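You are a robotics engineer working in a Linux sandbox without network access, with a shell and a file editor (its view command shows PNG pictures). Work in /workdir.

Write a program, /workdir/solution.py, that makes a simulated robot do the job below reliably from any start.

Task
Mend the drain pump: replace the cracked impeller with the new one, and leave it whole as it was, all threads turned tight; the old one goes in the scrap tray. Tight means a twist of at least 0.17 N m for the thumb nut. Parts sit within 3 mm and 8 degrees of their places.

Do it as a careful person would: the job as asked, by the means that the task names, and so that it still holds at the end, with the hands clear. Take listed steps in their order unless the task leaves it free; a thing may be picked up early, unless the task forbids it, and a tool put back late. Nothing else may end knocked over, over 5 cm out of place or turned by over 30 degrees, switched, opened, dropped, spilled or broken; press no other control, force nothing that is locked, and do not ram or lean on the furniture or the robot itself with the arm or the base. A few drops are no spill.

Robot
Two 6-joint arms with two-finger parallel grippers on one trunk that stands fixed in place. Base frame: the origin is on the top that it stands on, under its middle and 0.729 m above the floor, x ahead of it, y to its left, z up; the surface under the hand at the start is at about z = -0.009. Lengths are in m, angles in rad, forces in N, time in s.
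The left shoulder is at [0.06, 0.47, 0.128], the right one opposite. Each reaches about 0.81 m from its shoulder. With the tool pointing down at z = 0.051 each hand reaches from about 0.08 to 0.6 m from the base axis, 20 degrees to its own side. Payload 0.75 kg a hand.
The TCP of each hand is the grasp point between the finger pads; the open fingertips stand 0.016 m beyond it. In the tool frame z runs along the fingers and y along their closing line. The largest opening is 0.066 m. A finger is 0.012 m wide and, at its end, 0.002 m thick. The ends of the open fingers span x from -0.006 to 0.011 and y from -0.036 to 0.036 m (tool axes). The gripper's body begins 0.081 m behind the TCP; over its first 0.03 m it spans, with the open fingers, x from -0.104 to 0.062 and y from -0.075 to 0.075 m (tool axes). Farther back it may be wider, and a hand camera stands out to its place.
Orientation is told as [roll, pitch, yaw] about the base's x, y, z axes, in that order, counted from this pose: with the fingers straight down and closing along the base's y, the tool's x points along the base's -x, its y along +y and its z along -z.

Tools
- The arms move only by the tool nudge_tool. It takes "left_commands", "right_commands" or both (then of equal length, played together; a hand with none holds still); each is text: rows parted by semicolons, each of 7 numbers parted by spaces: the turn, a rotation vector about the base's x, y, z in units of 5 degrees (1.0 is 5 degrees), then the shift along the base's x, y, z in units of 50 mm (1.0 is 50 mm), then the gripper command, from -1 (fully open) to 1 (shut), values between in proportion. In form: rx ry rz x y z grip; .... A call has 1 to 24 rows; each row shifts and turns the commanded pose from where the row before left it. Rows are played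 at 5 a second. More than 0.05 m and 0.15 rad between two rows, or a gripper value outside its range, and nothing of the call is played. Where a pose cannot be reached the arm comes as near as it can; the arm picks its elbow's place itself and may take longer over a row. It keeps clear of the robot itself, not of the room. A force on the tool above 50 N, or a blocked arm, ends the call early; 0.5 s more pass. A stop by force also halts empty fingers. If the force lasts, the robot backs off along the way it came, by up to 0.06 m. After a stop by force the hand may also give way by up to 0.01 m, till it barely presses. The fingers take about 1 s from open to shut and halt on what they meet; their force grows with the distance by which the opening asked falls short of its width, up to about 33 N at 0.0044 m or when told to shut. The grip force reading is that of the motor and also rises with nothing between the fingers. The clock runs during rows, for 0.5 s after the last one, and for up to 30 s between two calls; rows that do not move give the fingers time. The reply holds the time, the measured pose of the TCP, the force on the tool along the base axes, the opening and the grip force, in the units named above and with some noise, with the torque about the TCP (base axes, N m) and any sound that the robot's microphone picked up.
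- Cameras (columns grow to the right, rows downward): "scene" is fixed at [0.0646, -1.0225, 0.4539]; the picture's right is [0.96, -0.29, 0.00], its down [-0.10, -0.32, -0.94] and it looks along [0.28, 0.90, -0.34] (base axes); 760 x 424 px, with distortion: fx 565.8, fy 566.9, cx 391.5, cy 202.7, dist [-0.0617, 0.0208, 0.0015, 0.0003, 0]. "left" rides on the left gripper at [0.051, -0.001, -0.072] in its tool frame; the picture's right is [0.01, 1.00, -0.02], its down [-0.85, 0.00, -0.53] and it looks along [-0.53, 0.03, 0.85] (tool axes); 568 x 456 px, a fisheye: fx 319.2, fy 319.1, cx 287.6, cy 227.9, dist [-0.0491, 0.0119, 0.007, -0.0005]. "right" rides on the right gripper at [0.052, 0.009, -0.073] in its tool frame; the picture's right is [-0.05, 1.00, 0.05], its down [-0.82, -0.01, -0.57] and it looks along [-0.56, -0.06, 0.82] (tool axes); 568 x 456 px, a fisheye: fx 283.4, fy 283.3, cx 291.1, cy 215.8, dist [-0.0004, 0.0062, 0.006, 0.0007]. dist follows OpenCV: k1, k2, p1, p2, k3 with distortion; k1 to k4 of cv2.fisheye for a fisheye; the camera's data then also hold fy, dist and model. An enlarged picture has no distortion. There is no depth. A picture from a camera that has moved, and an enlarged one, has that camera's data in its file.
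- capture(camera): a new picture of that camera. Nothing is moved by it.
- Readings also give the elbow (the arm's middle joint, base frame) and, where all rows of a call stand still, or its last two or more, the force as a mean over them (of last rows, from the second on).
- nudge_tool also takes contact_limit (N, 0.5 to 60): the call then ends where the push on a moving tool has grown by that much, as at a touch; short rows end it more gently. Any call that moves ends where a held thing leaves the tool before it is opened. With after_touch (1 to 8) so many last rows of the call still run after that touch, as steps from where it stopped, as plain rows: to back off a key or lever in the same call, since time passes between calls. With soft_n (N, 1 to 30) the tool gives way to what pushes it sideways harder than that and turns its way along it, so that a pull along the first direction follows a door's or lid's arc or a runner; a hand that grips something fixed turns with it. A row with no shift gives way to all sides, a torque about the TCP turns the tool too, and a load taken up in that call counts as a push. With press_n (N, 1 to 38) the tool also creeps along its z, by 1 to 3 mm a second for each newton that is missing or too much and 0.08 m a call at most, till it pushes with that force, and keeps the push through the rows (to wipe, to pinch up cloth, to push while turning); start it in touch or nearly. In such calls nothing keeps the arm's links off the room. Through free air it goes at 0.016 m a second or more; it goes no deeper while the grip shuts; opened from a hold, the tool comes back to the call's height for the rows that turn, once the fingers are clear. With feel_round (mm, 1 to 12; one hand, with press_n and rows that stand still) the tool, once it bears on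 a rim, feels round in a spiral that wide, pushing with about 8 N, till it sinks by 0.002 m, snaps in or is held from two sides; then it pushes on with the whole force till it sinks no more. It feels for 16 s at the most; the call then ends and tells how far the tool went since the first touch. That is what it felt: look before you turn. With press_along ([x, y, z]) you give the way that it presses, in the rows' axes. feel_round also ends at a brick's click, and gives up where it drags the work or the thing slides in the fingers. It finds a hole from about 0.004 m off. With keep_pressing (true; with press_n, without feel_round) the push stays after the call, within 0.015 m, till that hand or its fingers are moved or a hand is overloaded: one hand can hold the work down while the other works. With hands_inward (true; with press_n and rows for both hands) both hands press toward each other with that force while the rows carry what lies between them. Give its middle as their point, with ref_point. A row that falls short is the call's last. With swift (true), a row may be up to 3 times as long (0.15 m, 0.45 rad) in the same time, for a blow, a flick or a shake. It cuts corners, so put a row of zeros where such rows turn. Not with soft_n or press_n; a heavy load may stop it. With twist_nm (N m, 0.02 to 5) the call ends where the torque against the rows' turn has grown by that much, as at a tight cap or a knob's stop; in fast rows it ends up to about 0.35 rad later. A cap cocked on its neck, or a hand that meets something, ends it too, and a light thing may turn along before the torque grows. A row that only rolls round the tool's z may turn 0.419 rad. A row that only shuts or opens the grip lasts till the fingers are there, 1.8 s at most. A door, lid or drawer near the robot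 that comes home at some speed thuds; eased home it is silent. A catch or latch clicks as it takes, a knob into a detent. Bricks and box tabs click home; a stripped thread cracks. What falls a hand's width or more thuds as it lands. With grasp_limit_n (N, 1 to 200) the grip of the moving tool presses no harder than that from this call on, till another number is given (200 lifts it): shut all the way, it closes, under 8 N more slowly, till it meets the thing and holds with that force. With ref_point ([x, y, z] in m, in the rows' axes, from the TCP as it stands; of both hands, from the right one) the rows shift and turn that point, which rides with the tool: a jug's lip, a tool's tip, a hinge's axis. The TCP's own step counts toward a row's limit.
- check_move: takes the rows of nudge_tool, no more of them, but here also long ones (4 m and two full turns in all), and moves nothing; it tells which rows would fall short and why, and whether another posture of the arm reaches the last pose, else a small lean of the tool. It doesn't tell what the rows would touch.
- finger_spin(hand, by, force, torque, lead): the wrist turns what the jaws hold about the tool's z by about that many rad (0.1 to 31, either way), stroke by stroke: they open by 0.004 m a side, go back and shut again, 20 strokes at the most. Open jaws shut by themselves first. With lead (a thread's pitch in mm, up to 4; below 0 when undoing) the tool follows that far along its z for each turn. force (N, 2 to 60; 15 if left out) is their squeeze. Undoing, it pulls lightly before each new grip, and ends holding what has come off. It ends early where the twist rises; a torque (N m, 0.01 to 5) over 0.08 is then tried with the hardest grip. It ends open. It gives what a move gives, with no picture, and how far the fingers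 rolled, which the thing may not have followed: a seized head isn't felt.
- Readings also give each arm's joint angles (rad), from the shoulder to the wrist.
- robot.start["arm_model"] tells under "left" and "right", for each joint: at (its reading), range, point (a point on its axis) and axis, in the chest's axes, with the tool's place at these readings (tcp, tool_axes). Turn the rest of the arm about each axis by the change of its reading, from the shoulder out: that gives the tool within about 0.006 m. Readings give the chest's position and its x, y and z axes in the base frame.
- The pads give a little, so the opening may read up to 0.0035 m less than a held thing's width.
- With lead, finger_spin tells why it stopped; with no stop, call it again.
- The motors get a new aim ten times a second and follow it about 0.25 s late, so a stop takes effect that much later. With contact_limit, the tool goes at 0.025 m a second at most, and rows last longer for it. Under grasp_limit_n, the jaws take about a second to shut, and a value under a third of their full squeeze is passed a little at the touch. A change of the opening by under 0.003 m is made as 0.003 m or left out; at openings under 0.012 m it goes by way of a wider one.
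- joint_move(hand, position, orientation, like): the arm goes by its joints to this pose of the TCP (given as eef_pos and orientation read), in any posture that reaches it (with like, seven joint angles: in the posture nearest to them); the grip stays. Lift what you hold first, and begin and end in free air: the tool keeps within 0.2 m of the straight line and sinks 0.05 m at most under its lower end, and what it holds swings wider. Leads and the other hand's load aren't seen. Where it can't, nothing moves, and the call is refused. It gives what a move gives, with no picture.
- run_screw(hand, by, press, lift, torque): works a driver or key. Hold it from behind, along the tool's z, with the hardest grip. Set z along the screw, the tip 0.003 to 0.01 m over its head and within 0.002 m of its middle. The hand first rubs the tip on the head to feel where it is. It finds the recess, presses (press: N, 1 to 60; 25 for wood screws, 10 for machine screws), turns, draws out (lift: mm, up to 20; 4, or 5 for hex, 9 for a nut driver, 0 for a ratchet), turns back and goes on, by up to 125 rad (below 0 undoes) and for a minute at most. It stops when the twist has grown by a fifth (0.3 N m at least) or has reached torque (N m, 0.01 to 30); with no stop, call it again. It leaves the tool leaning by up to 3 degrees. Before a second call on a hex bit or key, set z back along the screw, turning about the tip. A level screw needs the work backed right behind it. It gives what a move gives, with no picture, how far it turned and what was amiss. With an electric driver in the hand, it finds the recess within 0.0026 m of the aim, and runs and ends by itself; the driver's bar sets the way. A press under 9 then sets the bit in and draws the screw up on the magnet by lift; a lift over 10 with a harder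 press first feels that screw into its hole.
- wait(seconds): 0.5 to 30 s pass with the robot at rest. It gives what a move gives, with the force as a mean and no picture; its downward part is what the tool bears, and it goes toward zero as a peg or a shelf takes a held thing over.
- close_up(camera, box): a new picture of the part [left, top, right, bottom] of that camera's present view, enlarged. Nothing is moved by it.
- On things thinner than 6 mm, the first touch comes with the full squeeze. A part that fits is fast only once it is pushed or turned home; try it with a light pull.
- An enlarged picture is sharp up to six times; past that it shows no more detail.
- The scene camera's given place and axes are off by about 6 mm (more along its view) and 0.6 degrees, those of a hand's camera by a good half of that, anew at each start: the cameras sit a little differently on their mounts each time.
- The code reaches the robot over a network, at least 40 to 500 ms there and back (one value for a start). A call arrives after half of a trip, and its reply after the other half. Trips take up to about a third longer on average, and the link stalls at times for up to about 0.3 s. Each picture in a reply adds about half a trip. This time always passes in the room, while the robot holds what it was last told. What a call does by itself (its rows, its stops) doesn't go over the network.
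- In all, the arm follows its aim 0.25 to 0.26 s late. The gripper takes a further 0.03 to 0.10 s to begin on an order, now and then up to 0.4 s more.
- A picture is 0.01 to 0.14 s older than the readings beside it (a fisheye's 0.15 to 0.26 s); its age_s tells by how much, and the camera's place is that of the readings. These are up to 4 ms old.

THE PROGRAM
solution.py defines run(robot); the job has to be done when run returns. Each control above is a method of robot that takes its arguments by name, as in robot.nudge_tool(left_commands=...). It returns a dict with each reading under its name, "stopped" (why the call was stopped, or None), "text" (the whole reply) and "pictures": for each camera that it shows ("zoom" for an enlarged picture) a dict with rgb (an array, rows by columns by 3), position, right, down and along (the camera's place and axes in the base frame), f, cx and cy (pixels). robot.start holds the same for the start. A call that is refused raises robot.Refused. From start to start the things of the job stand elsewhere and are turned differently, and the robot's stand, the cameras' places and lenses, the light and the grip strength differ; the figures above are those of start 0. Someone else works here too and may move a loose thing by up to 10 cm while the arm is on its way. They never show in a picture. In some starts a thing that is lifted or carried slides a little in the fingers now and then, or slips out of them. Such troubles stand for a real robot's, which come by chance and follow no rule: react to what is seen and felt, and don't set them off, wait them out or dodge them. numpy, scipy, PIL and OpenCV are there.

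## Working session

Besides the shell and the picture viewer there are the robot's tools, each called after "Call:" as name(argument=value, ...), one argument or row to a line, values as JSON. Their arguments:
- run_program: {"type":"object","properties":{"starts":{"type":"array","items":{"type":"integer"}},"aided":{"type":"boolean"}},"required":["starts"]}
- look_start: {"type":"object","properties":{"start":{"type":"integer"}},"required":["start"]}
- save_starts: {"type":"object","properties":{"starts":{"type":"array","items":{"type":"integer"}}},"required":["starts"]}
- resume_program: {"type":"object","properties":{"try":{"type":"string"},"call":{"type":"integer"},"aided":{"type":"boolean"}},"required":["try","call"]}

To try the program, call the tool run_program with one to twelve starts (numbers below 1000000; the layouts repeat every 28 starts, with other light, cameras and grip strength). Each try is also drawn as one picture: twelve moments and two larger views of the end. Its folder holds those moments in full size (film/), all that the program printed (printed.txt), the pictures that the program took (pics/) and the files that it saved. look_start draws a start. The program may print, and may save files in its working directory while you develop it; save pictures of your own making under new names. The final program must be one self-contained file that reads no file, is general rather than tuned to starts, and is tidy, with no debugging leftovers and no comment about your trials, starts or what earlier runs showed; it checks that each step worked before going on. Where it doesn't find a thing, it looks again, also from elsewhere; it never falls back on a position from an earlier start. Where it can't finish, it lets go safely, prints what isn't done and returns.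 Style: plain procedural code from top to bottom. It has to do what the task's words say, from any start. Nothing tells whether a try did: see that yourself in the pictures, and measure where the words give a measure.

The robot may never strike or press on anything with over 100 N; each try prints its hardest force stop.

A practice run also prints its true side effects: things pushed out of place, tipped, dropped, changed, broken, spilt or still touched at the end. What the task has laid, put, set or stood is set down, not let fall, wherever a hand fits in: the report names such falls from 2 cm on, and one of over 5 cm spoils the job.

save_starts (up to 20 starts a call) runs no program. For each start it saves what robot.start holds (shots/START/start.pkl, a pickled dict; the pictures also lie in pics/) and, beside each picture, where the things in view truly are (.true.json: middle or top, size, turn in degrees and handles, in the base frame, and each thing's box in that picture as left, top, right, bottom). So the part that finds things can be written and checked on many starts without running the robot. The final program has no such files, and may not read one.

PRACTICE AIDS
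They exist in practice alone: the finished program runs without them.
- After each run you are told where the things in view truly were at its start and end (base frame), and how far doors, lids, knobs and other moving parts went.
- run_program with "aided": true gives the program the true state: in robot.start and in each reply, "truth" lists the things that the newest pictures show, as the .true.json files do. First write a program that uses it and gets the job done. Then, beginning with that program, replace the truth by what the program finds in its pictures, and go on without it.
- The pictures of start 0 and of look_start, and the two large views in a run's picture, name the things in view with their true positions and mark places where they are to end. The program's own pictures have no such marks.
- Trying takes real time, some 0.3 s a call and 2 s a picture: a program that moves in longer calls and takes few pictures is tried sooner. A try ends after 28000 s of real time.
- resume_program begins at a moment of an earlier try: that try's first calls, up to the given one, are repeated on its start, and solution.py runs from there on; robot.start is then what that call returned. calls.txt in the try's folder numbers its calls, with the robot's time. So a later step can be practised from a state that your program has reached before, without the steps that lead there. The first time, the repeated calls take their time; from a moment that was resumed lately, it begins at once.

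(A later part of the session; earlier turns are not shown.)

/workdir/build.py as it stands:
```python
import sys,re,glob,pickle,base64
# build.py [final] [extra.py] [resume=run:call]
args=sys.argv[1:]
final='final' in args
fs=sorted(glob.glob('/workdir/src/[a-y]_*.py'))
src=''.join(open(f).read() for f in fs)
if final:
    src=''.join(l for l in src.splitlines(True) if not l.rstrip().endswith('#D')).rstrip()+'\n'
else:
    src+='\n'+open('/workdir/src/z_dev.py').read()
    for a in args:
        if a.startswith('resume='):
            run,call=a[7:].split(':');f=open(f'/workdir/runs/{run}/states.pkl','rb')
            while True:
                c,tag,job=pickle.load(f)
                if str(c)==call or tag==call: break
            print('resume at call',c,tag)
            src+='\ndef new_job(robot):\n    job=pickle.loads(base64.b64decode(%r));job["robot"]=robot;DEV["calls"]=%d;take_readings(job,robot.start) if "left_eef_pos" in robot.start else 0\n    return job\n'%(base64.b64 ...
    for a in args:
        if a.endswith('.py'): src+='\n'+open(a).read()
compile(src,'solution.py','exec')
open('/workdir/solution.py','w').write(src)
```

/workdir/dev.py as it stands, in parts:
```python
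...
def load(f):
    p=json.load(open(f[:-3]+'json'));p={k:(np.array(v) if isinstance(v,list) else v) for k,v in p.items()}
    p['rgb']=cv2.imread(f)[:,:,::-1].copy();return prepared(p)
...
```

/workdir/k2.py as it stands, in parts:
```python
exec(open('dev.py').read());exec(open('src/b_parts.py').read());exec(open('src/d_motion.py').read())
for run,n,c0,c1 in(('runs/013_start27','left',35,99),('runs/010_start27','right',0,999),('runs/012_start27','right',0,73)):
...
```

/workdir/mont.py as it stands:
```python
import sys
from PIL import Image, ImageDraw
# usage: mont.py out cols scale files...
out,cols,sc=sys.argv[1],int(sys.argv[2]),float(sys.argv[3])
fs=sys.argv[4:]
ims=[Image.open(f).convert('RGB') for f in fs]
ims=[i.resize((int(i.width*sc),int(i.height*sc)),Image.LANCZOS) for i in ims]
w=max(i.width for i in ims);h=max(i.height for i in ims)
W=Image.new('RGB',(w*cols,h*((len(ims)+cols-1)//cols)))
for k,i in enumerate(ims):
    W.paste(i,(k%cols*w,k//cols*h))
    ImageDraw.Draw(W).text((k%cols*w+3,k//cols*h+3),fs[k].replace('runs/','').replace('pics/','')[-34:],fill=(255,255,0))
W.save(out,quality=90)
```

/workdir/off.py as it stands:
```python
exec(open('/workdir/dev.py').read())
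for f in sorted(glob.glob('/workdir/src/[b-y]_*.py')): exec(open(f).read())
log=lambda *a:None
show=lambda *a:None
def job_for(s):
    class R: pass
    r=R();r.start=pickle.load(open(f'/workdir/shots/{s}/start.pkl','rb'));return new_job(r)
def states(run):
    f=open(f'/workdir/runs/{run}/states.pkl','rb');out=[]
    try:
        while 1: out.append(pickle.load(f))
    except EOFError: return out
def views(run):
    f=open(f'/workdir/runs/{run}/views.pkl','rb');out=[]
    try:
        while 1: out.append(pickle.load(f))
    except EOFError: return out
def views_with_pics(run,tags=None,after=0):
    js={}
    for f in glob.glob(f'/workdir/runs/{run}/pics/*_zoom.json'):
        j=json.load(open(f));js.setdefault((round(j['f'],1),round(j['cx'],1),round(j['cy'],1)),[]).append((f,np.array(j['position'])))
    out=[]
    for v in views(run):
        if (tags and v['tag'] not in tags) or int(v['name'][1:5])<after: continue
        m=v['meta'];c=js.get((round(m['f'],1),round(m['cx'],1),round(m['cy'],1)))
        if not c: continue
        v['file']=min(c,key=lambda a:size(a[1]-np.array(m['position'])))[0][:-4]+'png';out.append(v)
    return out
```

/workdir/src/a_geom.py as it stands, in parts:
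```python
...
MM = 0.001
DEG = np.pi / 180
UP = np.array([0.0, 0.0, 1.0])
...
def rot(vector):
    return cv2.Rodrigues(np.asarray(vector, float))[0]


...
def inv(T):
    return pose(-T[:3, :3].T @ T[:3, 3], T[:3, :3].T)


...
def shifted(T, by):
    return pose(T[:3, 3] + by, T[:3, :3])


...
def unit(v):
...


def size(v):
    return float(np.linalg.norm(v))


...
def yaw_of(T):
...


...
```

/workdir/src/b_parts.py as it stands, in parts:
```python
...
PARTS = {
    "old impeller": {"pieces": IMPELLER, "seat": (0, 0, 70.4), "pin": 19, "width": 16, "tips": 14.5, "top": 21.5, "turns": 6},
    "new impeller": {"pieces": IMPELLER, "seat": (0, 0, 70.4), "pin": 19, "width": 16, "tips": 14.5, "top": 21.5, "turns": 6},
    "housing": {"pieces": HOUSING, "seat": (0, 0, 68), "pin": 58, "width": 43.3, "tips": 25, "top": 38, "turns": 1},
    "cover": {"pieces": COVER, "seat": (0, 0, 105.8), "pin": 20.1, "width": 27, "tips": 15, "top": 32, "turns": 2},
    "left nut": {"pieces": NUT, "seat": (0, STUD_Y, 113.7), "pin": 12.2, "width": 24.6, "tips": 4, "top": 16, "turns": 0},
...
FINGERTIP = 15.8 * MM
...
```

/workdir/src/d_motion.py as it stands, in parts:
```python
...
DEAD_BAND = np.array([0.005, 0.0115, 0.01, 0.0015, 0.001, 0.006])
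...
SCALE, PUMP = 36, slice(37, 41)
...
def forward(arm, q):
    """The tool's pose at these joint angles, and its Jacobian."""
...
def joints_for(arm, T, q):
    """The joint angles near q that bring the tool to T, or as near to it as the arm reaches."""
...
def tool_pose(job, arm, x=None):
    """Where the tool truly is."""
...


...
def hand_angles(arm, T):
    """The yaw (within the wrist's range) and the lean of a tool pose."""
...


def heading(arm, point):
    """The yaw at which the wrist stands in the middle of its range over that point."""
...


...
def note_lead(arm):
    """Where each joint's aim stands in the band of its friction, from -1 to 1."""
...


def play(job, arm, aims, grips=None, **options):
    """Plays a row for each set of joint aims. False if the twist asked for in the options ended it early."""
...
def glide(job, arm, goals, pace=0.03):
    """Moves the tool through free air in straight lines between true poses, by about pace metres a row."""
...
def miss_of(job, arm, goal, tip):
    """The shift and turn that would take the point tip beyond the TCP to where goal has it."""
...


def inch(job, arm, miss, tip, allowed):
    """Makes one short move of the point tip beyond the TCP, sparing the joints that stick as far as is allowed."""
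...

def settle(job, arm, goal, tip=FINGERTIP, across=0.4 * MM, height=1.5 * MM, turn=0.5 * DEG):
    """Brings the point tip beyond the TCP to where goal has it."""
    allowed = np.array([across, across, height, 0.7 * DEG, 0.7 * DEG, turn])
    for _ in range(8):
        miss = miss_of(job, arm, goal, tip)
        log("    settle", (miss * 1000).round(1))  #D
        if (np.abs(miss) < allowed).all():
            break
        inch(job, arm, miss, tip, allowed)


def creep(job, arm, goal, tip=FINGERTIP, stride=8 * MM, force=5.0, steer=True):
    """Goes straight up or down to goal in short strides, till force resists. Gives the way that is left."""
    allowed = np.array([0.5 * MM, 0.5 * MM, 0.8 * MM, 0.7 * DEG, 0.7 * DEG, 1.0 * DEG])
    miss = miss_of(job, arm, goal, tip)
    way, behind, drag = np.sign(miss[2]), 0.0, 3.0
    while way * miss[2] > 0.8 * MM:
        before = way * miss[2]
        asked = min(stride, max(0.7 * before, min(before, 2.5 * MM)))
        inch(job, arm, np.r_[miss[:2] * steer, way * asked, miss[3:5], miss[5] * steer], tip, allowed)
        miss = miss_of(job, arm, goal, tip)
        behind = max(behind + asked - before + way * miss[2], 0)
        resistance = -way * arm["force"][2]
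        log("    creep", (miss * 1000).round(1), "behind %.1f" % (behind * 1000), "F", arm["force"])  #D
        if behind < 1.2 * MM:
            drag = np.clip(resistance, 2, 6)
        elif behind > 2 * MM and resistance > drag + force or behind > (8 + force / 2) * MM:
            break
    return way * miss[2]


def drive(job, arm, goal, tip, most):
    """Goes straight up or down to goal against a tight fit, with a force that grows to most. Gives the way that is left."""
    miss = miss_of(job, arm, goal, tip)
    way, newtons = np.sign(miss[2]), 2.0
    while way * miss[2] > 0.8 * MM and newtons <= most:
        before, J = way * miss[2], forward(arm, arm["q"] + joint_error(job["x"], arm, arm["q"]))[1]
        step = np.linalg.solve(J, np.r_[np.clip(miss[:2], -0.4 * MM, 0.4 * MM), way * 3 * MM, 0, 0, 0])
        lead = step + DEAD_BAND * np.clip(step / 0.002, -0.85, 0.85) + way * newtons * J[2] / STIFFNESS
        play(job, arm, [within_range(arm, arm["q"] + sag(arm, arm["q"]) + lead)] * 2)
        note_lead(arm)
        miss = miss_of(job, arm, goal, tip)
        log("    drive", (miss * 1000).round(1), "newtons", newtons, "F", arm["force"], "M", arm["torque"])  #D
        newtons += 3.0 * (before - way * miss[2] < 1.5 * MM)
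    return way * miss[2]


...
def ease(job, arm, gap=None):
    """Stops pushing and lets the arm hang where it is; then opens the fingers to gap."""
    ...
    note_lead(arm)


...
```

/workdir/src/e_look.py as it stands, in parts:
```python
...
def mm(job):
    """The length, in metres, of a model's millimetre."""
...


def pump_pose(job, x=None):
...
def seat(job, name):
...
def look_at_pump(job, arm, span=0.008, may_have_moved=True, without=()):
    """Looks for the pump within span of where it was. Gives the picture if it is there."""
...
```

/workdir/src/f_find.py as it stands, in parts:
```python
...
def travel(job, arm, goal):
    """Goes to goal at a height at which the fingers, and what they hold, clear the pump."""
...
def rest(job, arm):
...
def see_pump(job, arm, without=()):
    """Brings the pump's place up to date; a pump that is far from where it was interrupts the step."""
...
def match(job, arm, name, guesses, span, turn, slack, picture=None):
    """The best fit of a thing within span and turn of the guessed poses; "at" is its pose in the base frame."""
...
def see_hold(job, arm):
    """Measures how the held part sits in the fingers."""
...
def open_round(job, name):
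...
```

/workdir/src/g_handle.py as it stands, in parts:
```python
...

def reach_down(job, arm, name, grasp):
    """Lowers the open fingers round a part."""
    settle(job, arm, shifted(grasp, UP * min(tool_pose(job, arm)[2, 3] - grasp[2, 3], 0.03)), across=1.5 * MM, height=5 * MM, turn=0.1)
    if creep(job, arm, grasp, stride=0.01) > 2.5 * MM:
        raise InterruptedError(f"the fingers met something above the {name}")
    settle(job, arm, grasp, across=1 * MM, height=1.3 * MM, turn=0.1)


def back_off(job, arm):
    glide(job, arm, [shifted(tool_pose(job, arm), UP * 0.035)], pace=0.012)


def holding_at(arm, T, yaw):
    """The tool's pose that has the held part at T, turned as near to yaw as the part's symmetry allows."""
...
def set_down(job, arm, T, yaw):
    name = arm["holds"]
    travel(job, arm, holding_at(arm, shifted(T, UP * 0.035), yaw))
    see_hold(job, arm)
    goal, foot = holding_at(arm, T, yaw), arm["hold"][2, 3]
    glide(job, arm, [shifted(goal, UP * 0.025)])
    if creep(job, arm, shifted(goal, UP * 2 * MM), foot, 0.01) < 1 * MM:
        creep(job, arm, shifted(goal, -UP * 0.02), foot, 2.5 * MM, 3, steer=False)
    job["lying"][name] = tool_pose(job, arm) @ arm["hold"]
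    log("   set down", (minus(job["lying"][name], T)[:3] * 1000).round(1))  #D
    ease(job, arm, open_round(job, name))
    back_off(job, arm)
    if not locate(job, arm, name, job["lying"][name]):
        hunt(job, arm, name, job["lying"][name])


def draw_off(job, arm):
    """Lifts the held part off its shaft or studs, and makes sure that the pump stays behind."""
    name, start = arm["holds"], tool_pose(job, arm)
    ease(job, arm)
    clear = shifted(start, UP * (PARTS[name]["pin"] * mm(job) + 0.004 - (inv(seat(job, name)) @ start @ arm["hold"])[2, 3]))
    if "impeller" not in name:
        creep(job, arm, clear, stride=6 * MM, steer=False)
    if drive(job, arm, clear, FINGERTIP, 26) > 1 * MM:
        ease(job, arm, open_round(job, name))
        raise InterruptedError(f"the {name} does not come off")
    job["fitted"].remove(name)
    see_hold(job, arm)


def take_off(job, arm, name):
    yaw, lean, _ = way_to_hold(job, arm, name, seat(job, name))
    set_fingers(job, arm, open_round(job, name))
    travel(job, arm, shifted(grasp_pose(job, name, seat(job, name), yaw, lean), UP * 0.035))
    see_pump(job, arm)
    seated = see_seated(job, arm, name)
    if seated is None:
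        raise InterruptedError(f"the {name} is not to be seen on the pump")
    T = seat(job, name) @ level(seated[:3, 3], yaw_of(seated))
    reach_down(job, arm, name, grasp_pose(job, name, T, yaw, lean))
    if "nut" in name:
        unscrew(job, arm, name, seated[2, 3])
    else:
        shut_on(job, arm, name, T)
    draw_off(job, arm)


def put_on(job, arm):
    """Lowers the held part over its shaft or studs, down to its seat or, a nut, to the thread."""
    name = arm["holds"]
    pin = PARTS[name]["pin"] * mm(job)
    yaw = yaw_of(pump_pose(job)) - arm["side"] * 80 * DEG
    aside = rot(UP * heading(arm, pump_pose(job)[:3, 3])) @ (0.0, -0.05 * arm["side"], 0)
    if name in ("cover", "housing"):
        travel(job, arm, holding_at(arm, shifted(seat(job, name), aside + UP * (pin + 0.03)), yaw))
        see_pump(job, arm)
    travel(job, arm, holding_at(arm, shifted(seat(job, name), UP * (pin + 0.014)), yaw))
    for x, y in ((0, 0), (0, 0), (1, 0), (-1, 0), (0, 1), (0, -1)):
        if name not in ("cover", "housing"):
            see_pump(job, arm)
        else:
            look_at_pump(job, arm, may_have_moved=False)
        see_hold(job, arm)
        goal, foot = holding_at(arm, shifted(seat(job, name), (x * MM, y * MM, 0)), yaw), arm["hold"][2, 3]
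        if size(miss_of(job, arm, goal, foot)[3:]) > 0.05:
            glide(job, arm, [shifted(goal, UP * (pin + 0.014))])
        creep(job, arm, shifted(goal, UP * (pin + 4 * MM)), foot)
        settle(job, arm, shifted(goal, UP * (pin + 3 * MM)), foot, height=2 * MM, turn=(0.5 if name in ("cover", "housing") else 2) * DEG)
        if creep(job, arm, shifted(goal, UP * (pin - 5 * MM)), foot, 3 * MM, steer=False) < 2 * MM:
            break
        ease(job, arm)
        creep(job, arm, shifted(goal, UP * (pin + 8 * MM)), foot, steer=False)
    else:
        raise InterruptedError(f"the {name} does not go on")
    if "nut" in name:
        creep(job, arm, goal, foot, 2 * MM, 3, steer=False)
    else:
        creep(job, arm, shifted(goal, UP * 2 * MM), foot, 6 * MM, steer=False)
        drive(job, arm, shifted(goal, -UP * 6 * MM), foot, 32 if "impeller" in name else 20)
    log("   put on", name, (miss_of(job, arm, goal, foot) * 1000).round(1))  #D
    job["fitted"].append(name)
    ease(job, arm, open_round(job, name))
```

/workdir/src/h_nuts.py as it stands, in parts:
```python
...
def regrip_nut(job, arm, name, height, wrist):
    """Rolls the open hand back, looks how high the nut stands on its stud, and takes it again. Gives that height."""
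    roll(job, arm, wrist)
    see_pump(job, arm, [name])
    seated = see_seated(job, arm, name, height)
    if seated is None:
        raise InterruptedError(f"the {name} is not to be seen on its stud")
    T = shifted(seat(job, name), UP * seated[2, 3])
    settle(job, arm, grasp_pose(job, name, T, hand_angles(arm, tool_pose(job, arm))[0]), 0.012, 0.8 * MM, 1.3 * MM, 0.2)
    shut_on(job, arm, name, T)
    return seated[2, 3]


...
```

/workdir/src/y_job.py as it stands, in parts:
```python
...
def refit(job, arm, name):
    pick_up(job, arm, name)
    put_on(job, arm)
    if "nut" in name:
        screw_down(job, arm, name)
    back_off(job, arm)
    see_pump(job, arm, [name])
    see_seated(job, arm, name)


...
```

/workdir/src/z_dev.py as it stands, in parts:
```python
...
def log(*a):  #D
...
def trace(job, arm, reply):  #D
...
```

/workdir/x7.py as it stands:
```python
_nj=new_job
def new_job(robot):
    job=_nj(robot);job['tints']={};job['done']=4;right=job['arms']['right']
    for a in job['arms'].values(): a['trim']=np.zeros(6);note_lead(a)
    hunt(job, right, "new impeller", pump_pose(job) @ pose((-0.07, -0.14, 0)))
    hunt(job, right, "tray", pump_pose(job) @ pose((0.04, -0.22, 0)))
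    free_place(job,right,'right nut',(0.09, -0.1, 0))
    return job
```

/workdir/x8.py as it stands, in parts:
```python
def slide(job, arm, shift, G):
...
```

```bash
cd /workdir && git add -A src build.py >/dev/null 2>&1; git commit -qm wip; python3 - <<'E'
import re
p='src/d_motion.py';s=open(p).read()
a=s.index('def creep(');b=s.index('def drive(')
s=s[:a]+'''def slide(job, arm, shift):
    """Shifts the aim without turning it, which the arm follows most smoothly, and takes up the first joint's slack."""
    start, J = forward(arm, arm["aim"])
    swivel, before, lead = np.linalg.solve(J, np.r_[shift, 0, 0, 0])[0], arm["q"][0], arm["lead"][0]
    slack = 0.55 * DEAD_BAND[0] * (np.sign(swivel) - lead) * (abs(swivel) > 0.0007)
    count = int(size(shift) / (3 * MM)) + 1
    play(job, arm, [joints_for(arm, shifted(start, J[:3, 0] * slack + shift * min(k / count, 1)), arm["aim"])
                    for k in range(1, count + 2)])
    note_lead(arm)
    slid = arm["q"][0] - before
    arm["lead"][0] = np.sign(slid) if abs(slid) > 0.0012 else np.clip(lead + (swivel + slack) / DEAD_BAND[0], -1, 1)


def creep(job, arm, goal, tip=FINGERTIP, stride=8 * MM, force=5.0, leeway=0.0):
    """Goes straight up or down to goal in short strides, till force resists. Gives the way that is left."""
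    miss = miss_of(job, arm, goal, tip)
    way, behind, drag = np.sign(miss[2]), 0.0, 3.0
    turning_round = way * arm["lead"][2] > -0.2
    while way * miss[2] > 0.8 * MM:
        before = way * miss[2]
        asked = min(stride, max(0.6 * before, min(before, 2.5 * MM)))
        shift = np.r_[unit(miss[:2]) * np.clip(0.9 * (size(miss[:2]) - leeway), 0, 1.8 * MM), way * asked]
        if turning_round:
            inch(job, arm, np.r_[shift, 0, 0, 0], tip, np.array([0.5 * MM, 0.5 * MM, 0.8 * MM, DEG, DEG, DEG]))
        else:
            slide(job, arm, shift)
        miss, turning_round = miss_of(job, arm, goal, tip), False
        behind = max(behind + asked - before + way * miss[2], 0)
        resistance = -way * arm["force"][2]
        log("    creep", (miss * 1000).round(1), "behind %.1f" % (behind * 1000), "F", arm["force"])  #D
        if behind < 1.2 * MM:
            drag = np.clip(resistance, 2, 6)
        elif behind > 2 * MM and resistance > drag + force or behind > 16 * MM:
            break
    return way * miss[2]


'''+s[b:]
s=s.replace('''np.r_[np.clip(miss[:2], -0.4 * MM, 0.4 * MM), way * 3 * MM, 0, 0, 0])''','''np.clip(miss, -bound, bound))''')
s=s.replace('''    way, newtons = np.sign(miss[2]), 2.0
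''','''    way, newtons, bound = np.sign(miss[2]), 2.0, np.array([0.4 * MM, 0.4 * MM, 3 * MM, 0.008, 0.008, 0])
''')
s=s.replace("newtons += 3.0 * (before - way * miss[2] < 1.5 * MM)","newtons += 3.0 * (before - way * miss[2] < min(1.5 * MM, before / 2))")
open(p,'w').write(s)

p='src/g_handle.py';s=open(p).read()
a=s.index('def reach_down(');b=s.index('def back_off(')
s=s[:a]+'''def line_up(job, arm, goal, tip, height):
    """Brings the tool about height above goal, near enough for a descent to steer the rest."""
    for _ in range(3):
        miss = miss_of(job, arm, goal, tip)
        if size(miss[:2]) < 3 * MM and size(miss[3:5]) < 1.3 * DEG and abs(miss[5]) < 0.7 * DEG and -miss[2] > 0.6 * height:
            break
        glide(job, arm, [shifted(goal, UP * (height + 0.012)), shifted(goal, UP * height)])


def reach_down(job, arm, name, grasp):
    """Lowers the open fingers round a part."""
    line_up(job, arm, grasp, FINGERTIP, 0.032)
    if creep(job, arm, grasp, stride=0.009) > 2.5 * MM:
        raise InterruptedError(f"the fingers met something above the {name}")
    settle(job, arm, grasp, FINGERTIP, 1 * MM)


'''+s[b:]
s=s.replace('''    glide(job, arm, [shifted(goal, UP * 0.025)])
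    if creep(job, arm, shifted(goal, UP * 2 * MM), foot, 0.01) < 1 * MM:
        creep(job, arm, shifted(goal, -UP * 0.02), foot, 2.5 * MM, 3, steer=False)
''','''    line_up(job, arm, goal, foot, 0.03)
    if creep(job, arm, shifted(goal, UP * 2 * MM), foot, 0.01) < 1 * MM:
        creep(job, arm, shifted(goal, -UP * 0.02), foot, 2.5 * MM, 3, 2 * MM)
''')
a=s.index('def draw_off(');b=s.index('def take_off(')
s=s[:a]+'''def draw_off(job, arm):
    """Lifts the held part off its shaft or studs, and makes sure that the pump stays behind."""
    name, start = arm["holds"], tool_pose(job, arm)
    ease(job, arm)
    clear = shifted(start, UP * (PARTS[name]["pin"] * mm(job) + 0.004 - (inv(seat(job, name)) @ start @ arm["hold"])[2, 3]))
    if "impeller" not in name:
        creep(job, arm, clear, stride=6 * MM, leeway=0.7 * MM)
    if tool_pose(job, arm)[2, 3] < clear[2, 3] - 1 * MM and drive(job, arm, clear, FINGERTIP, 26) > 1 * MM:
        raise InterruptedError(f"the {name} does not come off")
    job["fitted"].remove(name)
    see_hold(job, arm)


'''+s[b:]
a=s.index('def put_on(')
s=s[:a]+'''def put_on(job, arm):
    """Lowers the held part over its shaft or studs, down to its seat or, a nut, to the thread."""
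    name = arm["holds"]
    pin, wide = PARTS[name]["pin"] * mm(job), name in ("cover", "housing")
    yaw = yaw_of(pump_pose(job)) - arm["side"] * 80 * DEG
    if wide:
        aside = rot(UP * heading(arm, pump_pose(job)[:3, 3])) @ (0.0, -0.05 * arm["side"], 0)
        travel(job, arm, holding_at(arm, shifted(seat(job, name), aside + UP * (pin + 0.03)), yaw))
        see_pump(job, arm)
    travel(job, arm, holding_at(arm, shifted(seat(job, name), UP * (pin + 0.018)), yaw))
    for x, y in ((0, 0), (0, 0), (1, 0), (-1, 0), (0, 1), (0, -1)):
        if wide:
            look_at_pump(job, arm, may_have_moved=False)
        else:
            see_pump(job, arm)
        see_hold(job, arm)
        goal, foot = holding_at(arm, shifted(seat(job, name), (x * MM, y * MM, 0)), yaw), arm["hold"][2, 3]
        line_up(job, arm, shifted(goal, UP * pin), foot, 0.018)
        if creep(job, arm, shifted(goal, UP * (pin - 5 * MM)), foot, 4 * MM) < 2 * MM:
            break
        ease(job, arm)
        glide(job, arm, [shifted(goal, UP * (pin + height)) for height in (0.03, 0.018)], 0.012)
    else:
        raise InterruptedError(f"the {name} does not go on")
    if "nut" in name:
        creep(job, arm, goal, foot, 2 * MM, 3, 1 * MM)
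    else:
        creep(job, arm, shifted(goal, UP * 2 * MM), foot, 6 * MM, leeway=1 * MM)
        drive(job, arm, shifted(goal, -UP * 6 * MM), foot, 29 if "impeller" in name else 14)
    log("   put on", name, (miss_of(job, arm, goal, foot) * 1000).round(1))  #D
    job["fitted"].append(name)
    ease(job, arm, open_round(job, name))
'''
open(p,'w').write(s)

p='src/d_motion.py';s=open(p).read()
s=s.replace('''def settle(job, arm, goal, tip=FINGERTIP, across=0.4 * MM, height=1.5 * MM, turn=0.5 * DEG):
    """Brings the point tip beyond the TCP to where goal has it."""
    allowed = np.array([across, across, height, 0.7 * DEG, 0.7 * DEG, turn])''','''def settle(job, arm, goal, tip, across):
    """Brings the point tip beyond the TCP to within across of where goal has it."""
    allowed = np.array([across, across, 1.3 * MM, 0.9 * DEG, 0.9 * DEG, 8 * DEG])''')
open(p,'w').write(s)
p='src/h_nuts.py';s=open(p).read()
s=s.replace("0.012, 0.8 * MM, 1.3 * MM, 0.2)","0.012, 0.8 * MM)")
open(p,'w').write(s)
p='src/y_job.py';s=open(p).read()
s=s.replace('''    see_pump(job, arm, [name])
    see_seated''','''    see_pump(job, arm)
    see_seated''')
open(p,'w').write(s)
E
python3 build.py x7.py resume=014_start27:open
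```

```text
resume at call 250 openbash: git: command not found
```

Call:
resume_program(
  try="014_start27",
  call=250,
)

```text
start 27: the program ran to its end; ended at 1082 s after 466 calls; force stops 0; side effects: none; picture: runs/027_start27/film.png
truly, at the start (base frame, m): new impeller middle [0.136, -0.065, 0.022], turned -6.0 degrees; pump housing middle [0.245, -0.012, 0.098], turned -88.0 degrees; inlet cover middle [0.261, -0.012, 0.133], turned -88.0 degrees; thumb nut middle [0.26, 0.04, 0.133], turned -88.0 degrees; thumb nut middle [0.263, -0.064, 0.133], turned -88.0 degrees; scrap top [0.301, -0.246, 0.015], turned 90.0 degrees; pump motor middle [0.266, -0.012, 0.074], turned -88.0 degrees; scrap tray middle [0.301, -0.246, 0.022], turned 90.0 degrees; pump repair board middle [0.26, -0.022, 0.005], turned -90.0 degrees; leaflet middle [0.518, -0.389, 0.132], turned -89.0 degrees
truly, at the end (base frame, m): new impeller middle [0.261, -0.013, 0.092], turned -31.0 degrees; pump housing middle [0.244, -0.013, 0.098], turned -91.0 degrees; inlet cover middle [0.261, -0.014, 0.133], turned -91.0 degrees; thumb nut middle [0.262, 0.039, 0.132], turned -74.0 degrees; thumb nut middle [0.261, -0.065, 0.133], turned -118.0 degrees; cracked impeller middle [0.294, -0.245, 0.026], turned -89.0 degrees; scrap top [0.301, -0.246, 0.015], turned 90.0 degrees; scrap tray middle [0.301, -0.246, 0.022], turned 90.0 degrees; bleach jug middle [0.441, 0.498, 0.145], turned 149.0 degrees; leaflet middle [0.518, -0.389, 0.132], turned -89.0 degrees; pump motor middle [0.266, -0.013, 0.074], turned -90.0 degrees; pump repair board middle [0.26, -0.022, 0.005], turned -90.0 degrees
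truly, parts that move: iron heat dial turns from 0 (shut) to 270 (open) degrees: 0 at the start, 0 to 0 on the way, 0 at the end
[ WARN:0@13.172] global loadsave.cpp:1063 imwrite_ Unsupported depth image for selected encoder is fallbacked to CV_8U.
```

```bash
cd /workdir && mkdir -p bak && cp -r src bak/src_027 && grep "CHECKPOINT\|put on\|STOPPED\|TEXT" runs/027_start27/log.txt | cut -c1-200; sed -n '/CHECKPOINT s8/,/CHECKPOINT s9/p' runs/027_start27/log.txt | grep -v "saw\|glide\|settle\|learn\|roll 2.8\|shut" | cut -c1-150 | sed 's/ lead .*//; s/ lean \[[^]]*\]//'
```

```text
[258] CHECKPOINT s4 real 13 s
[295] CHECKPOINT s5 real 81 s
[334]    put on new impeller [-0.   0.7 -0.1 -5.2  1.9  2.2]
[338] CHECKPOINT s6 real 161 s
[377]    put on housing [ 0.1 -0.2  0.2  7.8  2.2  2. ]
[381] CHECKPOINT s7 real 249 s
[414]    put on cover [-0.8  0.2  0.5  7.4  0.4 -3.8]
[418] CHECKPOINT s8 real 317 s
[488]    put on left nut [ 0.3 -0.1 -5.3 13.7  3.8 -2.1]
[559] STOPPED stopped in row 10 (left hand): the torque grew by the amount asked; the commanded pose is now the measured one
[594] CHECKPOINT s9 real 788 s
[623]    put on right nut [-0.8 -0.3 -5.5 -5.9  8.2  5.5]
[696] STOPPED stopped in row 14 (right hand): the torque grew by the amount asked; the commanded pose is now the measured one
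[715] CHECKPOINT end real 1076 s
[418] CHECKPOINT s8 real 317 s
[418]    way left nut [12.    -0.87   0.     0.017] usual -0.87
[421]    locate left nut 0.85 [0.3616 0.1154 0.0104] yaw -58.4 tilt 0.2
[422]     creep [  1.3   1.3 -29.2   1.7   4.6  -1. ] behind 0.0 F [ 1.1 -1.1  0.7]
[423]     creep [  0.2  -0.4 -19.    0.4   2.8  -6. ] behind 0.0 F [ 0.4 -1.4  1. ]
[424]     creep [ -0.3   0.  -10.5   1.2   1.7  -7.2] behind 0.5 F [ 0.8 -1.7  2.1]
[425]     creep [-0.6 -0.2 -4.3  2.7  2.8 -5.5] behind 0.6 F [ 1.1 -0.5  2.3]
[426]     creep [-0.3 -0.3 -0.5  2.7  2.6 -5.1] behind 0.0 F [ 0.8 -0.7  1.9]
[429]    hold left nut [-0.   0.5 -0.1  6.9  0.1  4.5]
[432]    hold left nut [-0.  -0.  -0.1  1.2 -0.6  1.4]
[433]     creep [  2.    0.4 -19.9   4.7   0.7  10.5] behind 0.1 F [-0.5 -2.5  2.1]
[434]     creep [  0.8   0.2 -16.    4.4   0.8  13. ] behind 0.2 F [ 0.7 -0.8  1.7]
[435]     creep [  0.    0.  -12.1   6.2   1.2  13.6] behind 0.4 F [-0.2 -1.2  1.2]
[436]     creep [ 0.2 -0.4 -8.4  6.2  1.2 14.2] behind 0.7 F [ 0.5 -1.7  1.1]
[437]     creep [-0.2 -0.1 -5.   6.1  1.1 14.6] behind 1.2 F [-0.3 -1.4  1.5]
[438]     creep [-0.2  0.4 -4.   7.1  1.3 14.7] behind 3.2 F [-0.2 -1.4  6.9]
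[439]     creep [-0.1  0.  -3.7  7.1  1.3 14.8] behind 5.4 F [ 0.3 -1.4 10.9]
[443]    hold left nut [ 0.   0.  -0.1 -0.9  1.2  2.1]
[444]     creep [ -0.1   0.1 -22.2   3.8  -0.7  -1.2] behind 0.1 F [ 0.6 -1.   1. ]
[445]     creep [  0.2  -0.3 -16.7   2.8  -0.9  -0.4] behind 0.0 F [ 1.  -1.7  1.7]
[446]     creep [ -0.1   0.2 -13.7   3.7  -0.7  -0. ] behind 1.0 F [ 1.1 -1.1  1.8]
[447]     creep [ 0.2 -0.4 -9.8  3.7 -0.7 -0.4] behind 1.1 F [ 0.8 -0.5  2.4]
[448]     creep [-0.  -0.  -6.2  3.7 -0.7  0. ] behind 1.5 F [ 0.6 -1.2  1.7]
[449]     creep [-0.   0.  -3.4  3.7 -0.8  0.4] behind 2.4 F [-0.4  0.7  5.3]
[450]     creep [-0.  -0.1 -3.3  3.7 -0.8  0.4] behind 4.8 F [ 0.9  1.  11.4]
[454]    hold left nut [ 0.   0.  -0.  -0.5  1.2  1.7]
[455]     creep [  1.1   0.3 -19.3   0.5  -1.   -1.9] behind 0.4 F [ 2.6 -5.5  0.5]
[456]     creep [ -0.    0.1 -16.1   1.    0.2  -0.4] behind 1.2 F [ 3.3 -4.7  1.8]
[457]     creep [  0.3  -0.4 -10.6   0.3  -1.    0.3] behind 0.0 F [ 1.6 -5.8  1. ]
[458]     creep [-0.1  0.1 -9.8  2.7  1.6  0.6] behind 3.1 F [ 0.7 -2.4  0.6]
[459]     creep [-0.   0.5 -6.6  6.6  2.5  1.2] behind 4.0 F [ 2.8 -4.2  0.3]
[460]     creep [ 0.3 -0.6 -3.3  2.7  1.6  1.6] behind 4.7 F [ 1.9 -4.8  5.4]
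[461]     creep [ 0.4 -0.6 -3.3  5.6  2.3  1.7] behind 7.2 F [ 1.  -1.8  6.6]
[462]     creep [ 0.4 -0.6 -3.3  9.5  3.2  2. ] behind 9.6 F [ 0.5 -1.8  8.8]
[466]    hold left nut [ 0.   0.  -0.  -0.8  1.   1.7]
[467]     creep [ -1.4   0.4 -19.6  -1.8  -0.5   1.9] behind 0.0 F [ 0.9 -0.6  1.2]
[468]     creep [  0.1  -0.4 -13.1  -6.1  -3.6   3.5] behind 0.0 F [ 2.  -3.9  0.2]
[469]     creep [ 0.8 -1.1 -7.3 -8.  -4.   4.3] behind 0.0 F [ 1.6 -3.4  1.3]
[470]     creep [ 0.2  0.3 -6.1 -1.7 -0.5  4.8] behind 2.8 F [ 0.6 -1.6  1.4]
[471]     creep [ 0.3  0.4 -3.9 -2.2  1.4  5.2] behind 4.2 F [ 2.5 -2.7  2.2]
[472]     creep [-0.7 -0.5 -2.8 -0.7  3.8  3.5] behind 5.7 F [ 0.8 -2.5  8.3]
[476]    hold left nut [ 0.   0.  -0.  -0.7  0.7  1.7]
[477]     creep [  1.1   0.9 -16.6   0.9  -2.3  -2.6] behind 0.0 F [ 3.5 -8.2  1.5]
[478]     creep [  0.3  -0.7 -12.3   0.8  -2.2  -2.9] behind 0.0 F [ 3.1 -7.1  0.6]
[479]     creep [ -0.3  -0.2 -10.4   3.6  -1.5  -2.5] behind 2.0 F [ 2.5 -5.9  1.3]
[480]     creep [-0.5 -0.2 -6.9  5.4 -0.2 -3.9] behind 2.6 F [ 2.7 -6.3  0. ]
[481]     creep [-0.1 -0.2 -3.5  5.4 -0.2 -3.5] behind 3.2 F [ 4.3 -6.1  1.2]
[482]     creep [ 0.2 -0.2 -1.1  5.3 -0.2 -1.1] behind 3.2 F [ 2.5 -4.4  0.4]
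[483]     creep [ 0.2 -0.2 -1.1  5.3 -0.2 -1.1] behind 4.3 F [ 1.8 -3.2 -1.4]
[484]     creep [ 0.2 -0.2 -1.1  5.3 -0.2 -1.1] behind 5.3 F [ 2.2 -4.1  1.4]
[485]     creep [ 0.1 -0.   0.1  7.4  0.2 -2.9] behind 5.2 F [ 2.  -3.9  1.7]
[486]     creep [ 0.4 -0.1 -5.3  7.4  0.2 -2.6] behind 0.2 F [ 2.3 -2.2  2.4]
[487]     creep [ 0.4 -0.1 -5.3  8.4  0.4 -2.6] behind 2.2 F [ 2.9 -4.1  5.3]
[488]     creep [ 0.3 -0.1 -5.3 13.7  3.8 -2.1] behind 4.2 F [ 2.9 -4.   7.9]
[488]    put on left nut [ 0.3 -0.1 -5.3 13.7  3.8 -2.1]
[492]    seated left nut 0.92 [-0.    0.27  5.  ] yaw -89.9 tilt 0.7
[495]   * push 2 left tip [  0.2  53.9 122.2] F [-2.3  3.9  1.5] M [-0.11 -0.37  0.02] gap 0.0237
[496]   * roll -2.84 left tip [ -0.8  53.6 121.2] F [-1.   1.2 -0.6] M [ 0.05 -0.25  0.1 ] gap 0.0237
[500]    seated left nut 0.92 [-0.18  0.35  4.22] yaw -55.9 tilt 0.6
[503]   * push 2 left tip [  0.   53.  122.9] F [-0.8  0.9  0.3] M [-0.06 -0.14 -0.01] gap 0.0227
[504]   * roll -2.84 left tip [ -0.4  53.1 121.8] F [-1.8  2.1  0.1] M [ 0.08 -0.3   0.09] gap 0.0221
[508]    seated left nut 0.94 [0.02 0.5  3.11] yaw -25.5 tilt 0.6
[518]   * push 2 left tip [ -0.1  53.8 119.6] F [-1.5  2.5 -0.8] M [-0.03 -0.12  0.01] gap 0.023
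[519]   * roll -2.84 left tip [ -1.1  53.8 118.3] F [ 0.2 -1.1  0.5] M [ 0.28 -0.1   0.06] gap 0.0227
[523]    seated left nut 0.92 [0.06 0.48 2.37] yaw 11.3 tilt 0.6
[526]   * push 2 left tip [  0.1  54.3 120.6] F [-1.2  3.4  0.8] M [-0.1  -0.17  0.03] gap 0.0237
[527]   * roll -2.84 left tip [ -1.1  53.9 119.8] F [-1.2  0.   1.2] M [ 0.22 -0.16  0.03] gap 0.0237
[531]    seated left nut 0.92 [0.   0.51 1.48] yaw 46.8 tilt 0.5
[535]   * push 12 left tip [ -0.3  55.1 119.4] F [ 0.3  0.4 10.3] M [-0.02 -0.25  0.01] gap 0.0237
[538]   * roll -2.84 left tip [ -1.3  54.8 117.9] F [-1.4  1.2 10.3] M [-0.13 -0.16  0.07] gap 0.0237
[542]    seated left nut 0.93 [0.05 0.51 0.43] yaw 80.9 tilt 0.6
[546]   * push 12 left tip [ -0.1  53.3 116.9] F [ 0.7 -1.4 10.1] M [-0.08 -0.32  0.01] gap 0.0227
[549]   * roll -2.84 left tip [ -0.2  53.2 114.9] F [ 0.3 -1.3  9. ] M [-0.06 -0.23  0.08] gap 0.0221
[553]    seated left nut 0.92 [ 0.    0.64 -0.5 ] yaw 110.0 tilt 0.5
[558]   * push 12 left tip [ -0.3  54.7 116.7] F [0.  0.6 8.5] M [-0.12 -0.25  0.04] gap 0.023
[559] STOPPED stopped in row 10 (left hand): the torque grew by the amount asked; the commanded pose is now the measured one
[559]   * roll 1.78 left tip [  1.9  54.  116.1] F [ 1.3 -0.6  3.4] M [ 0.08  0.14 -0.24] gap 0.0221
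[561]   * roll 0.53 left tip [  3.4  50.9 115.8] F [ 0.3 -1.8  0. ] M [0.08 0.06 0.09] gap 0.0362
[563]    seated left nut 0.91 [ 1.13  0.65 -0.51] yaw 54.7 tilt 0.4
[566]   * push 15 left tip [  1.8  51.8 116.4] F [ 1.8 -2.5 17.2] M [-0.09  0.08 -0.2 ] gap 0.0237
[566]    friction [0.1  0.09 0.06 0.03 0.07 0.08]
[567]   * roll 0.50 left tip [  1.7  51.8 116.2] F [ 1.  -0.9 17.4] M [-0.13 -0.07  0.22] gap 0.0237
[568]   * roll 0.45 left tip [  1.8  51.7 115.8] F [ 0.7 -1.  17.4] M [-0.06 -0.1   0.19] gap 0.0237
[569]   * roll 0.40 left tip [  1.7  51.7 115.3] F [ 0.5 -2.5 17.8] M [-0.02 -0.07  0.19] gap 0.0234
[570]   * roll 0.35 left tip [  1.7  52.  115. ] F [ 0.4 -1.3 17.2] M [-0.05 -0.11  0.16] gap 0.023
[571]   * roll 0.29 left tip [  1.6  52.2 114.5] F [ 1.2 -1.9 15.8] M [-0.09 -0.12  0.04] gap 0.0227
[572]   * roll 0.25 left tip [  1.4  52.3 114.2] F [ 1.1 -0.1 16.1] M [-0.01 -0.02  0.07] gap 0.0224
[573]   * roll 0.20 left tip [  1.3  52.2 113.8] F [ 1.6 -3.8 17.7] M [0.07 0.01 0.13] gap 0.0221
[574]   * roll 0.16 left tip [  1.4  52.1 113.4] F [ 1.3 -4.  16.7] M [0.08 0.02 0.27] gap 0.0221
[575]   * roll 0.10 left tip [  1.3  52.1 113.4] F [-0.2 -0.8 15.5] M [-0.04 -0.14  0.28] gap 0.0221
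[576]   * roll 0.05 left tip [  1.3  52.2 113.3] F [ 0.  -0.5 14.8] M [-0.17 -0.02  0.12] gap 0.0221
[577]   * roll -0.00 left tip [  1.3  52.2 113.2] F [ 0.7 -0.3 15.8] M [-0.05 -0.21  0.15] gap 0.0221
[578]   * roll -0.05 left tip [  1.2  52.2 113.2] F [ 0.8 -0.3 14.6] M [-0.13 -0.19  0.16] gap 0.0221
[579]   * roll -0.11 left tip [  1.2  52.2 113.2] F [ 0.6 -0.8 15.9] M [-0.01 -0.06  0.09] gap 0.0221
[580]   * roll -0.15 left tip [  1.2  52.2 113.1] F [-0.5  0.1 14.8] M [-0.03 -0.25  0.21] gap 0.0221
[581]   * roll -0.20 left tip [  1.2  52.2 113.2] F [ 0.   0.2 13.8] M [ 0.01 -0.4   0.18] gap 0.0221
[582]   * roll -0.26 left tip [  1.1  52.2 113.1] F [-0.7 -0.7 14.9] M [ 0.   -0.38  0.24] gap 0.0221
[583]   * roll -0.30 left tip [  1.1  52.2 113.1] F [ 0.4 -0.9 15.2] M [ 0.   -0.35  0.21] gap 0.0221
[584]   * roll -0.35 left tip [  1.1  52.3 113.1] F [ 1.  -1.2 16.5] M [ 0.03 -0.35  0.23] gap 0.0221
[585]   * roll -0.40 left tip [  1.1  52.3 113.2] F [ 0.  -0.6 14.9] M [ 0.08 -0.24  0.3 ] gap 0.0221
[586]   * roll -0.45 left tip [  0.9  52.4 113.2] F [-0.3 -0.3 16.6] M [ 0.03 -0.37  0.33] gap 0.0221
[587]   * roll -0.49 left tip [  0.9  52.5 113.2] F [ 0.6 -0.2 15.9] M [ 0.17 -0.19  0.35] gap 0.0221
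[588]   * roll -0.55 left tip [  0.9  52.7 113.2] F [ 0.1 -1.2 16.4] M [ 0.28 -0.08  0.39] gap 0.0221
[591]    seated left nut 0.93 [ 0.34  1.34 -0.84] yaw 15.9 tilt 0.4
[594]    seated left nut 0.92 [-0.24 -0.22 -0.87] yaw 17.2 tilt 0.3
[594] CHECKPOINT s9 real 788 s
```

```bash
cd /workdir && sed -n '/CHECKPOINT s9/,$p' runs/027_start27/log.txt | grep -v "saw\|glide\|settle\|learn\|roll 2.8\|shut" | cut -c1-190 | sed 's/ lean \[[^]]*\]//; s/lead \[.* \([^ ]*\)\]$/L6 \1/' | awk -F'[][]' '$2>=609'
```

```text
[609]    hold right nut [-0.4 -1.3 -0.  -3.9  3.5 32.9]
[614]    hold right nut [ 0.   0.  -0.1  3.1 -1.3  2.9]
[615]     creep [  0.5   0.8 -17.6   1.8   4.4  -0.6] behind 0.0 F [0.4 1.5 1.1]
[616]     creep [  0.2   0.3 -15.    0.3   6.6   0.7] behind 1.4 F [0.1 0.6 1.7]
[617]     creep [ -0.5  -0.6 -11.1  -1.6   7.1   1.5] behind 1.5 F [0.6 0.4 1.3]
[618]     creep [-0.1  1.  -6.3  2.5  6.6  1.2] behind 0.7 F [0.7 0.  1.9]
[619]     creep [-0.2 -0.4 -2.8  0.7  7.   2. ] behind 0.9 F [0.8 0.4 2.4]
[620]     creep [-0.4 -0.5 -1.  -3.1  7.6  3.7] behind 1.7 F [0.  0.2 1.6]
[621]     creep [-0.5 -0.1  0.3 -2.9  8.6  4.3] behind 1.4 F [1.3 1.7 0.8]
[622]     creep [-0.7 -0.3 -5.5 -3.9  7.9  5.3] behind 0.6 F [2.  1.1 3.8]
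[623]     creep [-0.8 -0.3 -5.5 -5.9  8.2  5.5] behind 2.6 F [ 1.7 -0.9  9.5]
[623]    put on right nut [-0.8 -0.3 -5.5 -5.9  8.2  5.5]
[627]    seated right nut 0.87 [0.92 0.96 5.41] yaw -166.0 tilt 0.2
[632]   * push 2 right tip [ -1.7 -53.4 124.2] F [-0.2 -2.6  0.1] M [ 0.06 -0.11 -0.03] gap 0.0227 L6 0.
[633]   * roll -2.84 right tip [ -0.3 -57.6 123. ] F [-0.6 -3.6  2.9] M [-0.17  0.32  0.06] gap 0.0224 L6 9.
[637]    seated right nut 0.93 [0.78 1.21 4.9 ] yaw -120.7 tilt 0.1
[641]   * push 2 right tip [ -1.4 -53.  122.5] F [-2.5 -4.  -0.3] M [ 0.04 -0.21 -0.06] gap 0.0234 L6 0.
[642]   * roll -2.83 right tip [  0.2 -54.2 121.3] F [-1.8 -4.7  0.3] M [ 0.11 -0.26  0.1 ] gap 0.023 L6 13.
[646]    seated right nut 0.91 [0.72 1.19 4.08] yaw -83.8 tilt 0.1
[651]   * push 2 right tip [ -1.4 -53.  122.2] F [ 0.1 -1.6  1.8] M [ 0.05 -0.01  0.05] gap 0.0237 L6 -0.
[652]   * roll -2.83 right tip [  0.3 -53.9 121.2] F [-1.6 -3.  -0.2] M [ 0.06 -0.27  0.1 ] gap 0.0237 L6 10.
[656]    seated right nut 0.90 [0.81 1.16 2.99] yaw -49.7 tilt 0.2
[662]   * push 2 right tip [ -1.  -52.9 120.3] F [-1.7 -2.7  0.3] M [ 0.09 -0.07  0.01] gap 0.0234 L6 0.
[663]   * roll -2.84 right tip [  0.4 -53.7 119.4] F [-1.1 -2.4  0.4] M [ 0.04 -0.25  0.06] gap 0.0234 L6 9.
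[667]    seated right nut 0.93 [0.86 1.08 2.37] yaw -16.5 tilt 0.2
[671]   * push 2 right tip [ -1.9 -53.6 120.1] F [-0.6 -1.9  1.5] M [ 0.   -0.09 -0.01] gap 0.0224 L6 1.
[672]   * roll -2.83 right tip [  0.2 -54.8 119.4] F [ 0.7 -2.2  3.1] M [-0.15 -0.29  0.08] gap 0.0221 L6 13.
[676]    seated right nut 0.92 [0.85 1.1  1.22] yaw 16.4 tilt 0.3
[681]   * push 12 right tip [ -1.1 -52.9 118.7] F [ 0.  -0.7 11.9] M [ 0.27  0.04 -0.06] gap 0.023 L6 1.
[684]   * roll -2.83 right tip [  0.3 -53.4 116.5] F [ 0.3 -0.6 11. ] M [ 0.15 -0.14  0.05] gap 0.0224 L6 10.
[688]    seated right nut 0.89 [0.88 0.98 0.56] yaw 59.2 tilt 0.2
[695]   * push 12 right tip [ -0.8 -53.2 118. ] F [ 0.  -0.3 11.6] M [-0.05 -0.04 -0.03] gap 0.0234 L6 0.
[696] STOPPED stopped in row 14 (right hand): the torque grew by the amount asked; the commanded pose is now the measured one
[696]   * roll 1.43 right tip [ -2.2 -49.3 117.1] F [-1.3 -1.4  1.5] M [ 0.25 -0.03 -0.19] gap 0.0224 L6 0.
[698]   * roll 0.53 right tip [ -0.8 -47.9 117.1] F [ 0.8  2.8 -0.1] M [-0.03  0.    0.09] gap 0.0362 L6 22.
[700]    seated right nut 0.90 [0.84 0.37 0.51] yaw -11.5 tilt 0.5
[703]   * push 15 right tip [  0.9 -49.7 117.6] F [ 2.7  4.8 18.4] M [-0.03  0.06 -0.04] gap 0.0227 L6 8.
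[703]    friction [0.06 0.1  0.1  0.06 0.08 0.05]
[704]   * roll 0.50 right tip [  1.  -49.8 117.5] F [ 2.4  4.5 19.1] M [-0.06  0.13  0.21] gap 0.0227 L6 32.
[705]   * roll 0.46 right tip [  1.  -49.8 117.5] F [ 4.1  4.4 17.5] M [-0.02  0.07  0.25] gap 0.0227 L6 33.
[706]   * roll 0.40 right tip [  1.1 -49.7 117.5] F [ 1.9  2.8 17.8] M [0.01 0.12 0.28] gap 0.0227 L6 31.
[707]   * roll 0.36 right tip [  1.2 -49.8 117.5] F [ 2.4  2.1 17.8] M [-0.03  0.12  0.33] gap 0.0227 L6 34.
[708]   * roll 0.31 right tip [  1.2 -49.8 117.5] F [ 1.2 -0.1 16.7] M [0.03 0.04 0.33] gap 0.0227 L6 32.
[709]   * roll 0.26 right tip [  1.3 -49.8 117.5] F [ 0.2 -0.1 15.6] M [0.07 0.02 0.43] gap 0.0227 L6 34.
[712]    seated right nut 0.92 [0.48 0.39 0.41] yaw -27.6 tilt 0.4
[715]    seated right nut 0.85 [0.56 0.52 0.59] yaw -27.6 tilt 0.3
[715] CHECKPOINT end real 1076 s
```

```bash
cd /workdir && python3 - <<'E'
exec(open('/workdir/off.py').read())
import re
run='027_start27';job=states(run)[-1][2]
tr={t[0]:t for t in pickle.load(open(f'runs/{run}/trace.pkl','rb'))}
print(job['arms']['left']['model']['range'])
out=[]
for l in open(f'runs/{run}/log.txt'):
    m=re.match(r'\[(\d+)\]\s+seated (\w+) nut .* yaw (\S+)',l)
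    if m: y=float(m[3])
    m=re.match(r'\[(\d+)\]\s+\* shut (\w+)',l)
    if m and int(m[1])>490 and not 595<int(m[1])<625:
        t=tr[int(m[1])];arm=job['arms'][m[2]];arm['q']=t[3];h=hand_angles(arm,tool_pose(job,arm))[0]-job['x'][PUMP][3]
        out.append((round((h/DEG-y)%45,1),t[6],m[2][0]))
print(sorted(out))
E
python3 mont.py a 3 0.8 runs/027_start27/d0431*pump.jpg runs/027_start27/d0432*nut.jpg runs/027_start27/d0492*nut.jpg
```

```text
[[-3.05433, 3.05433], [-1.81514, 1.22173], [0.0, 0.0], [0.03491, 3.10669], [-3.05433, 3.05433], [-1.8326, 2.19911], [-3.05433, 3.05433]]
[(np.float64(5.6), 0.0237, 'l'), (np.float64(7.0), 0.0237, 'l'), (np.float64(9.1), 0.0234, 'r'), (np.float64(16.3), 0.023, 'l'), (np.float64(17.0), 0.0227, 'r'), (np.float64(18.6), 0.0227, 'l'), (np.float64(20.1), 0.0224, 'r'), (np.float64(31.1), 0.0227, 'r'), (np.float64(32.9), 0.023, 'l'), (np.float64(32.9), 0.023, 'r'), (np.float64(33.1), 0.023, 'l'), (np.float64(34.8), 0.0234, 'r'), (np.float64(35.3), 0.0234, 'r'), (np.float64(41.0), 0.0237, 'l'), (np.float64(42.8), 0.0237, 'r'), (np.float64(44.2), 0.0237, 'l')]Traceback (most recent call last):
    format = EXTENSION[ext]
             ~~~~~~~~~^^^^^
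KeyError: ''

The above exception was the direct cause of the following exception:

Traceback (most recent call last):
  File "/workdir/mont.py", line 13, in <module>
    W.save(out,quality=90)
    ~~~~~~^^^^^^^^^^^^^^^^
ValueError: unknown file extension: 
```

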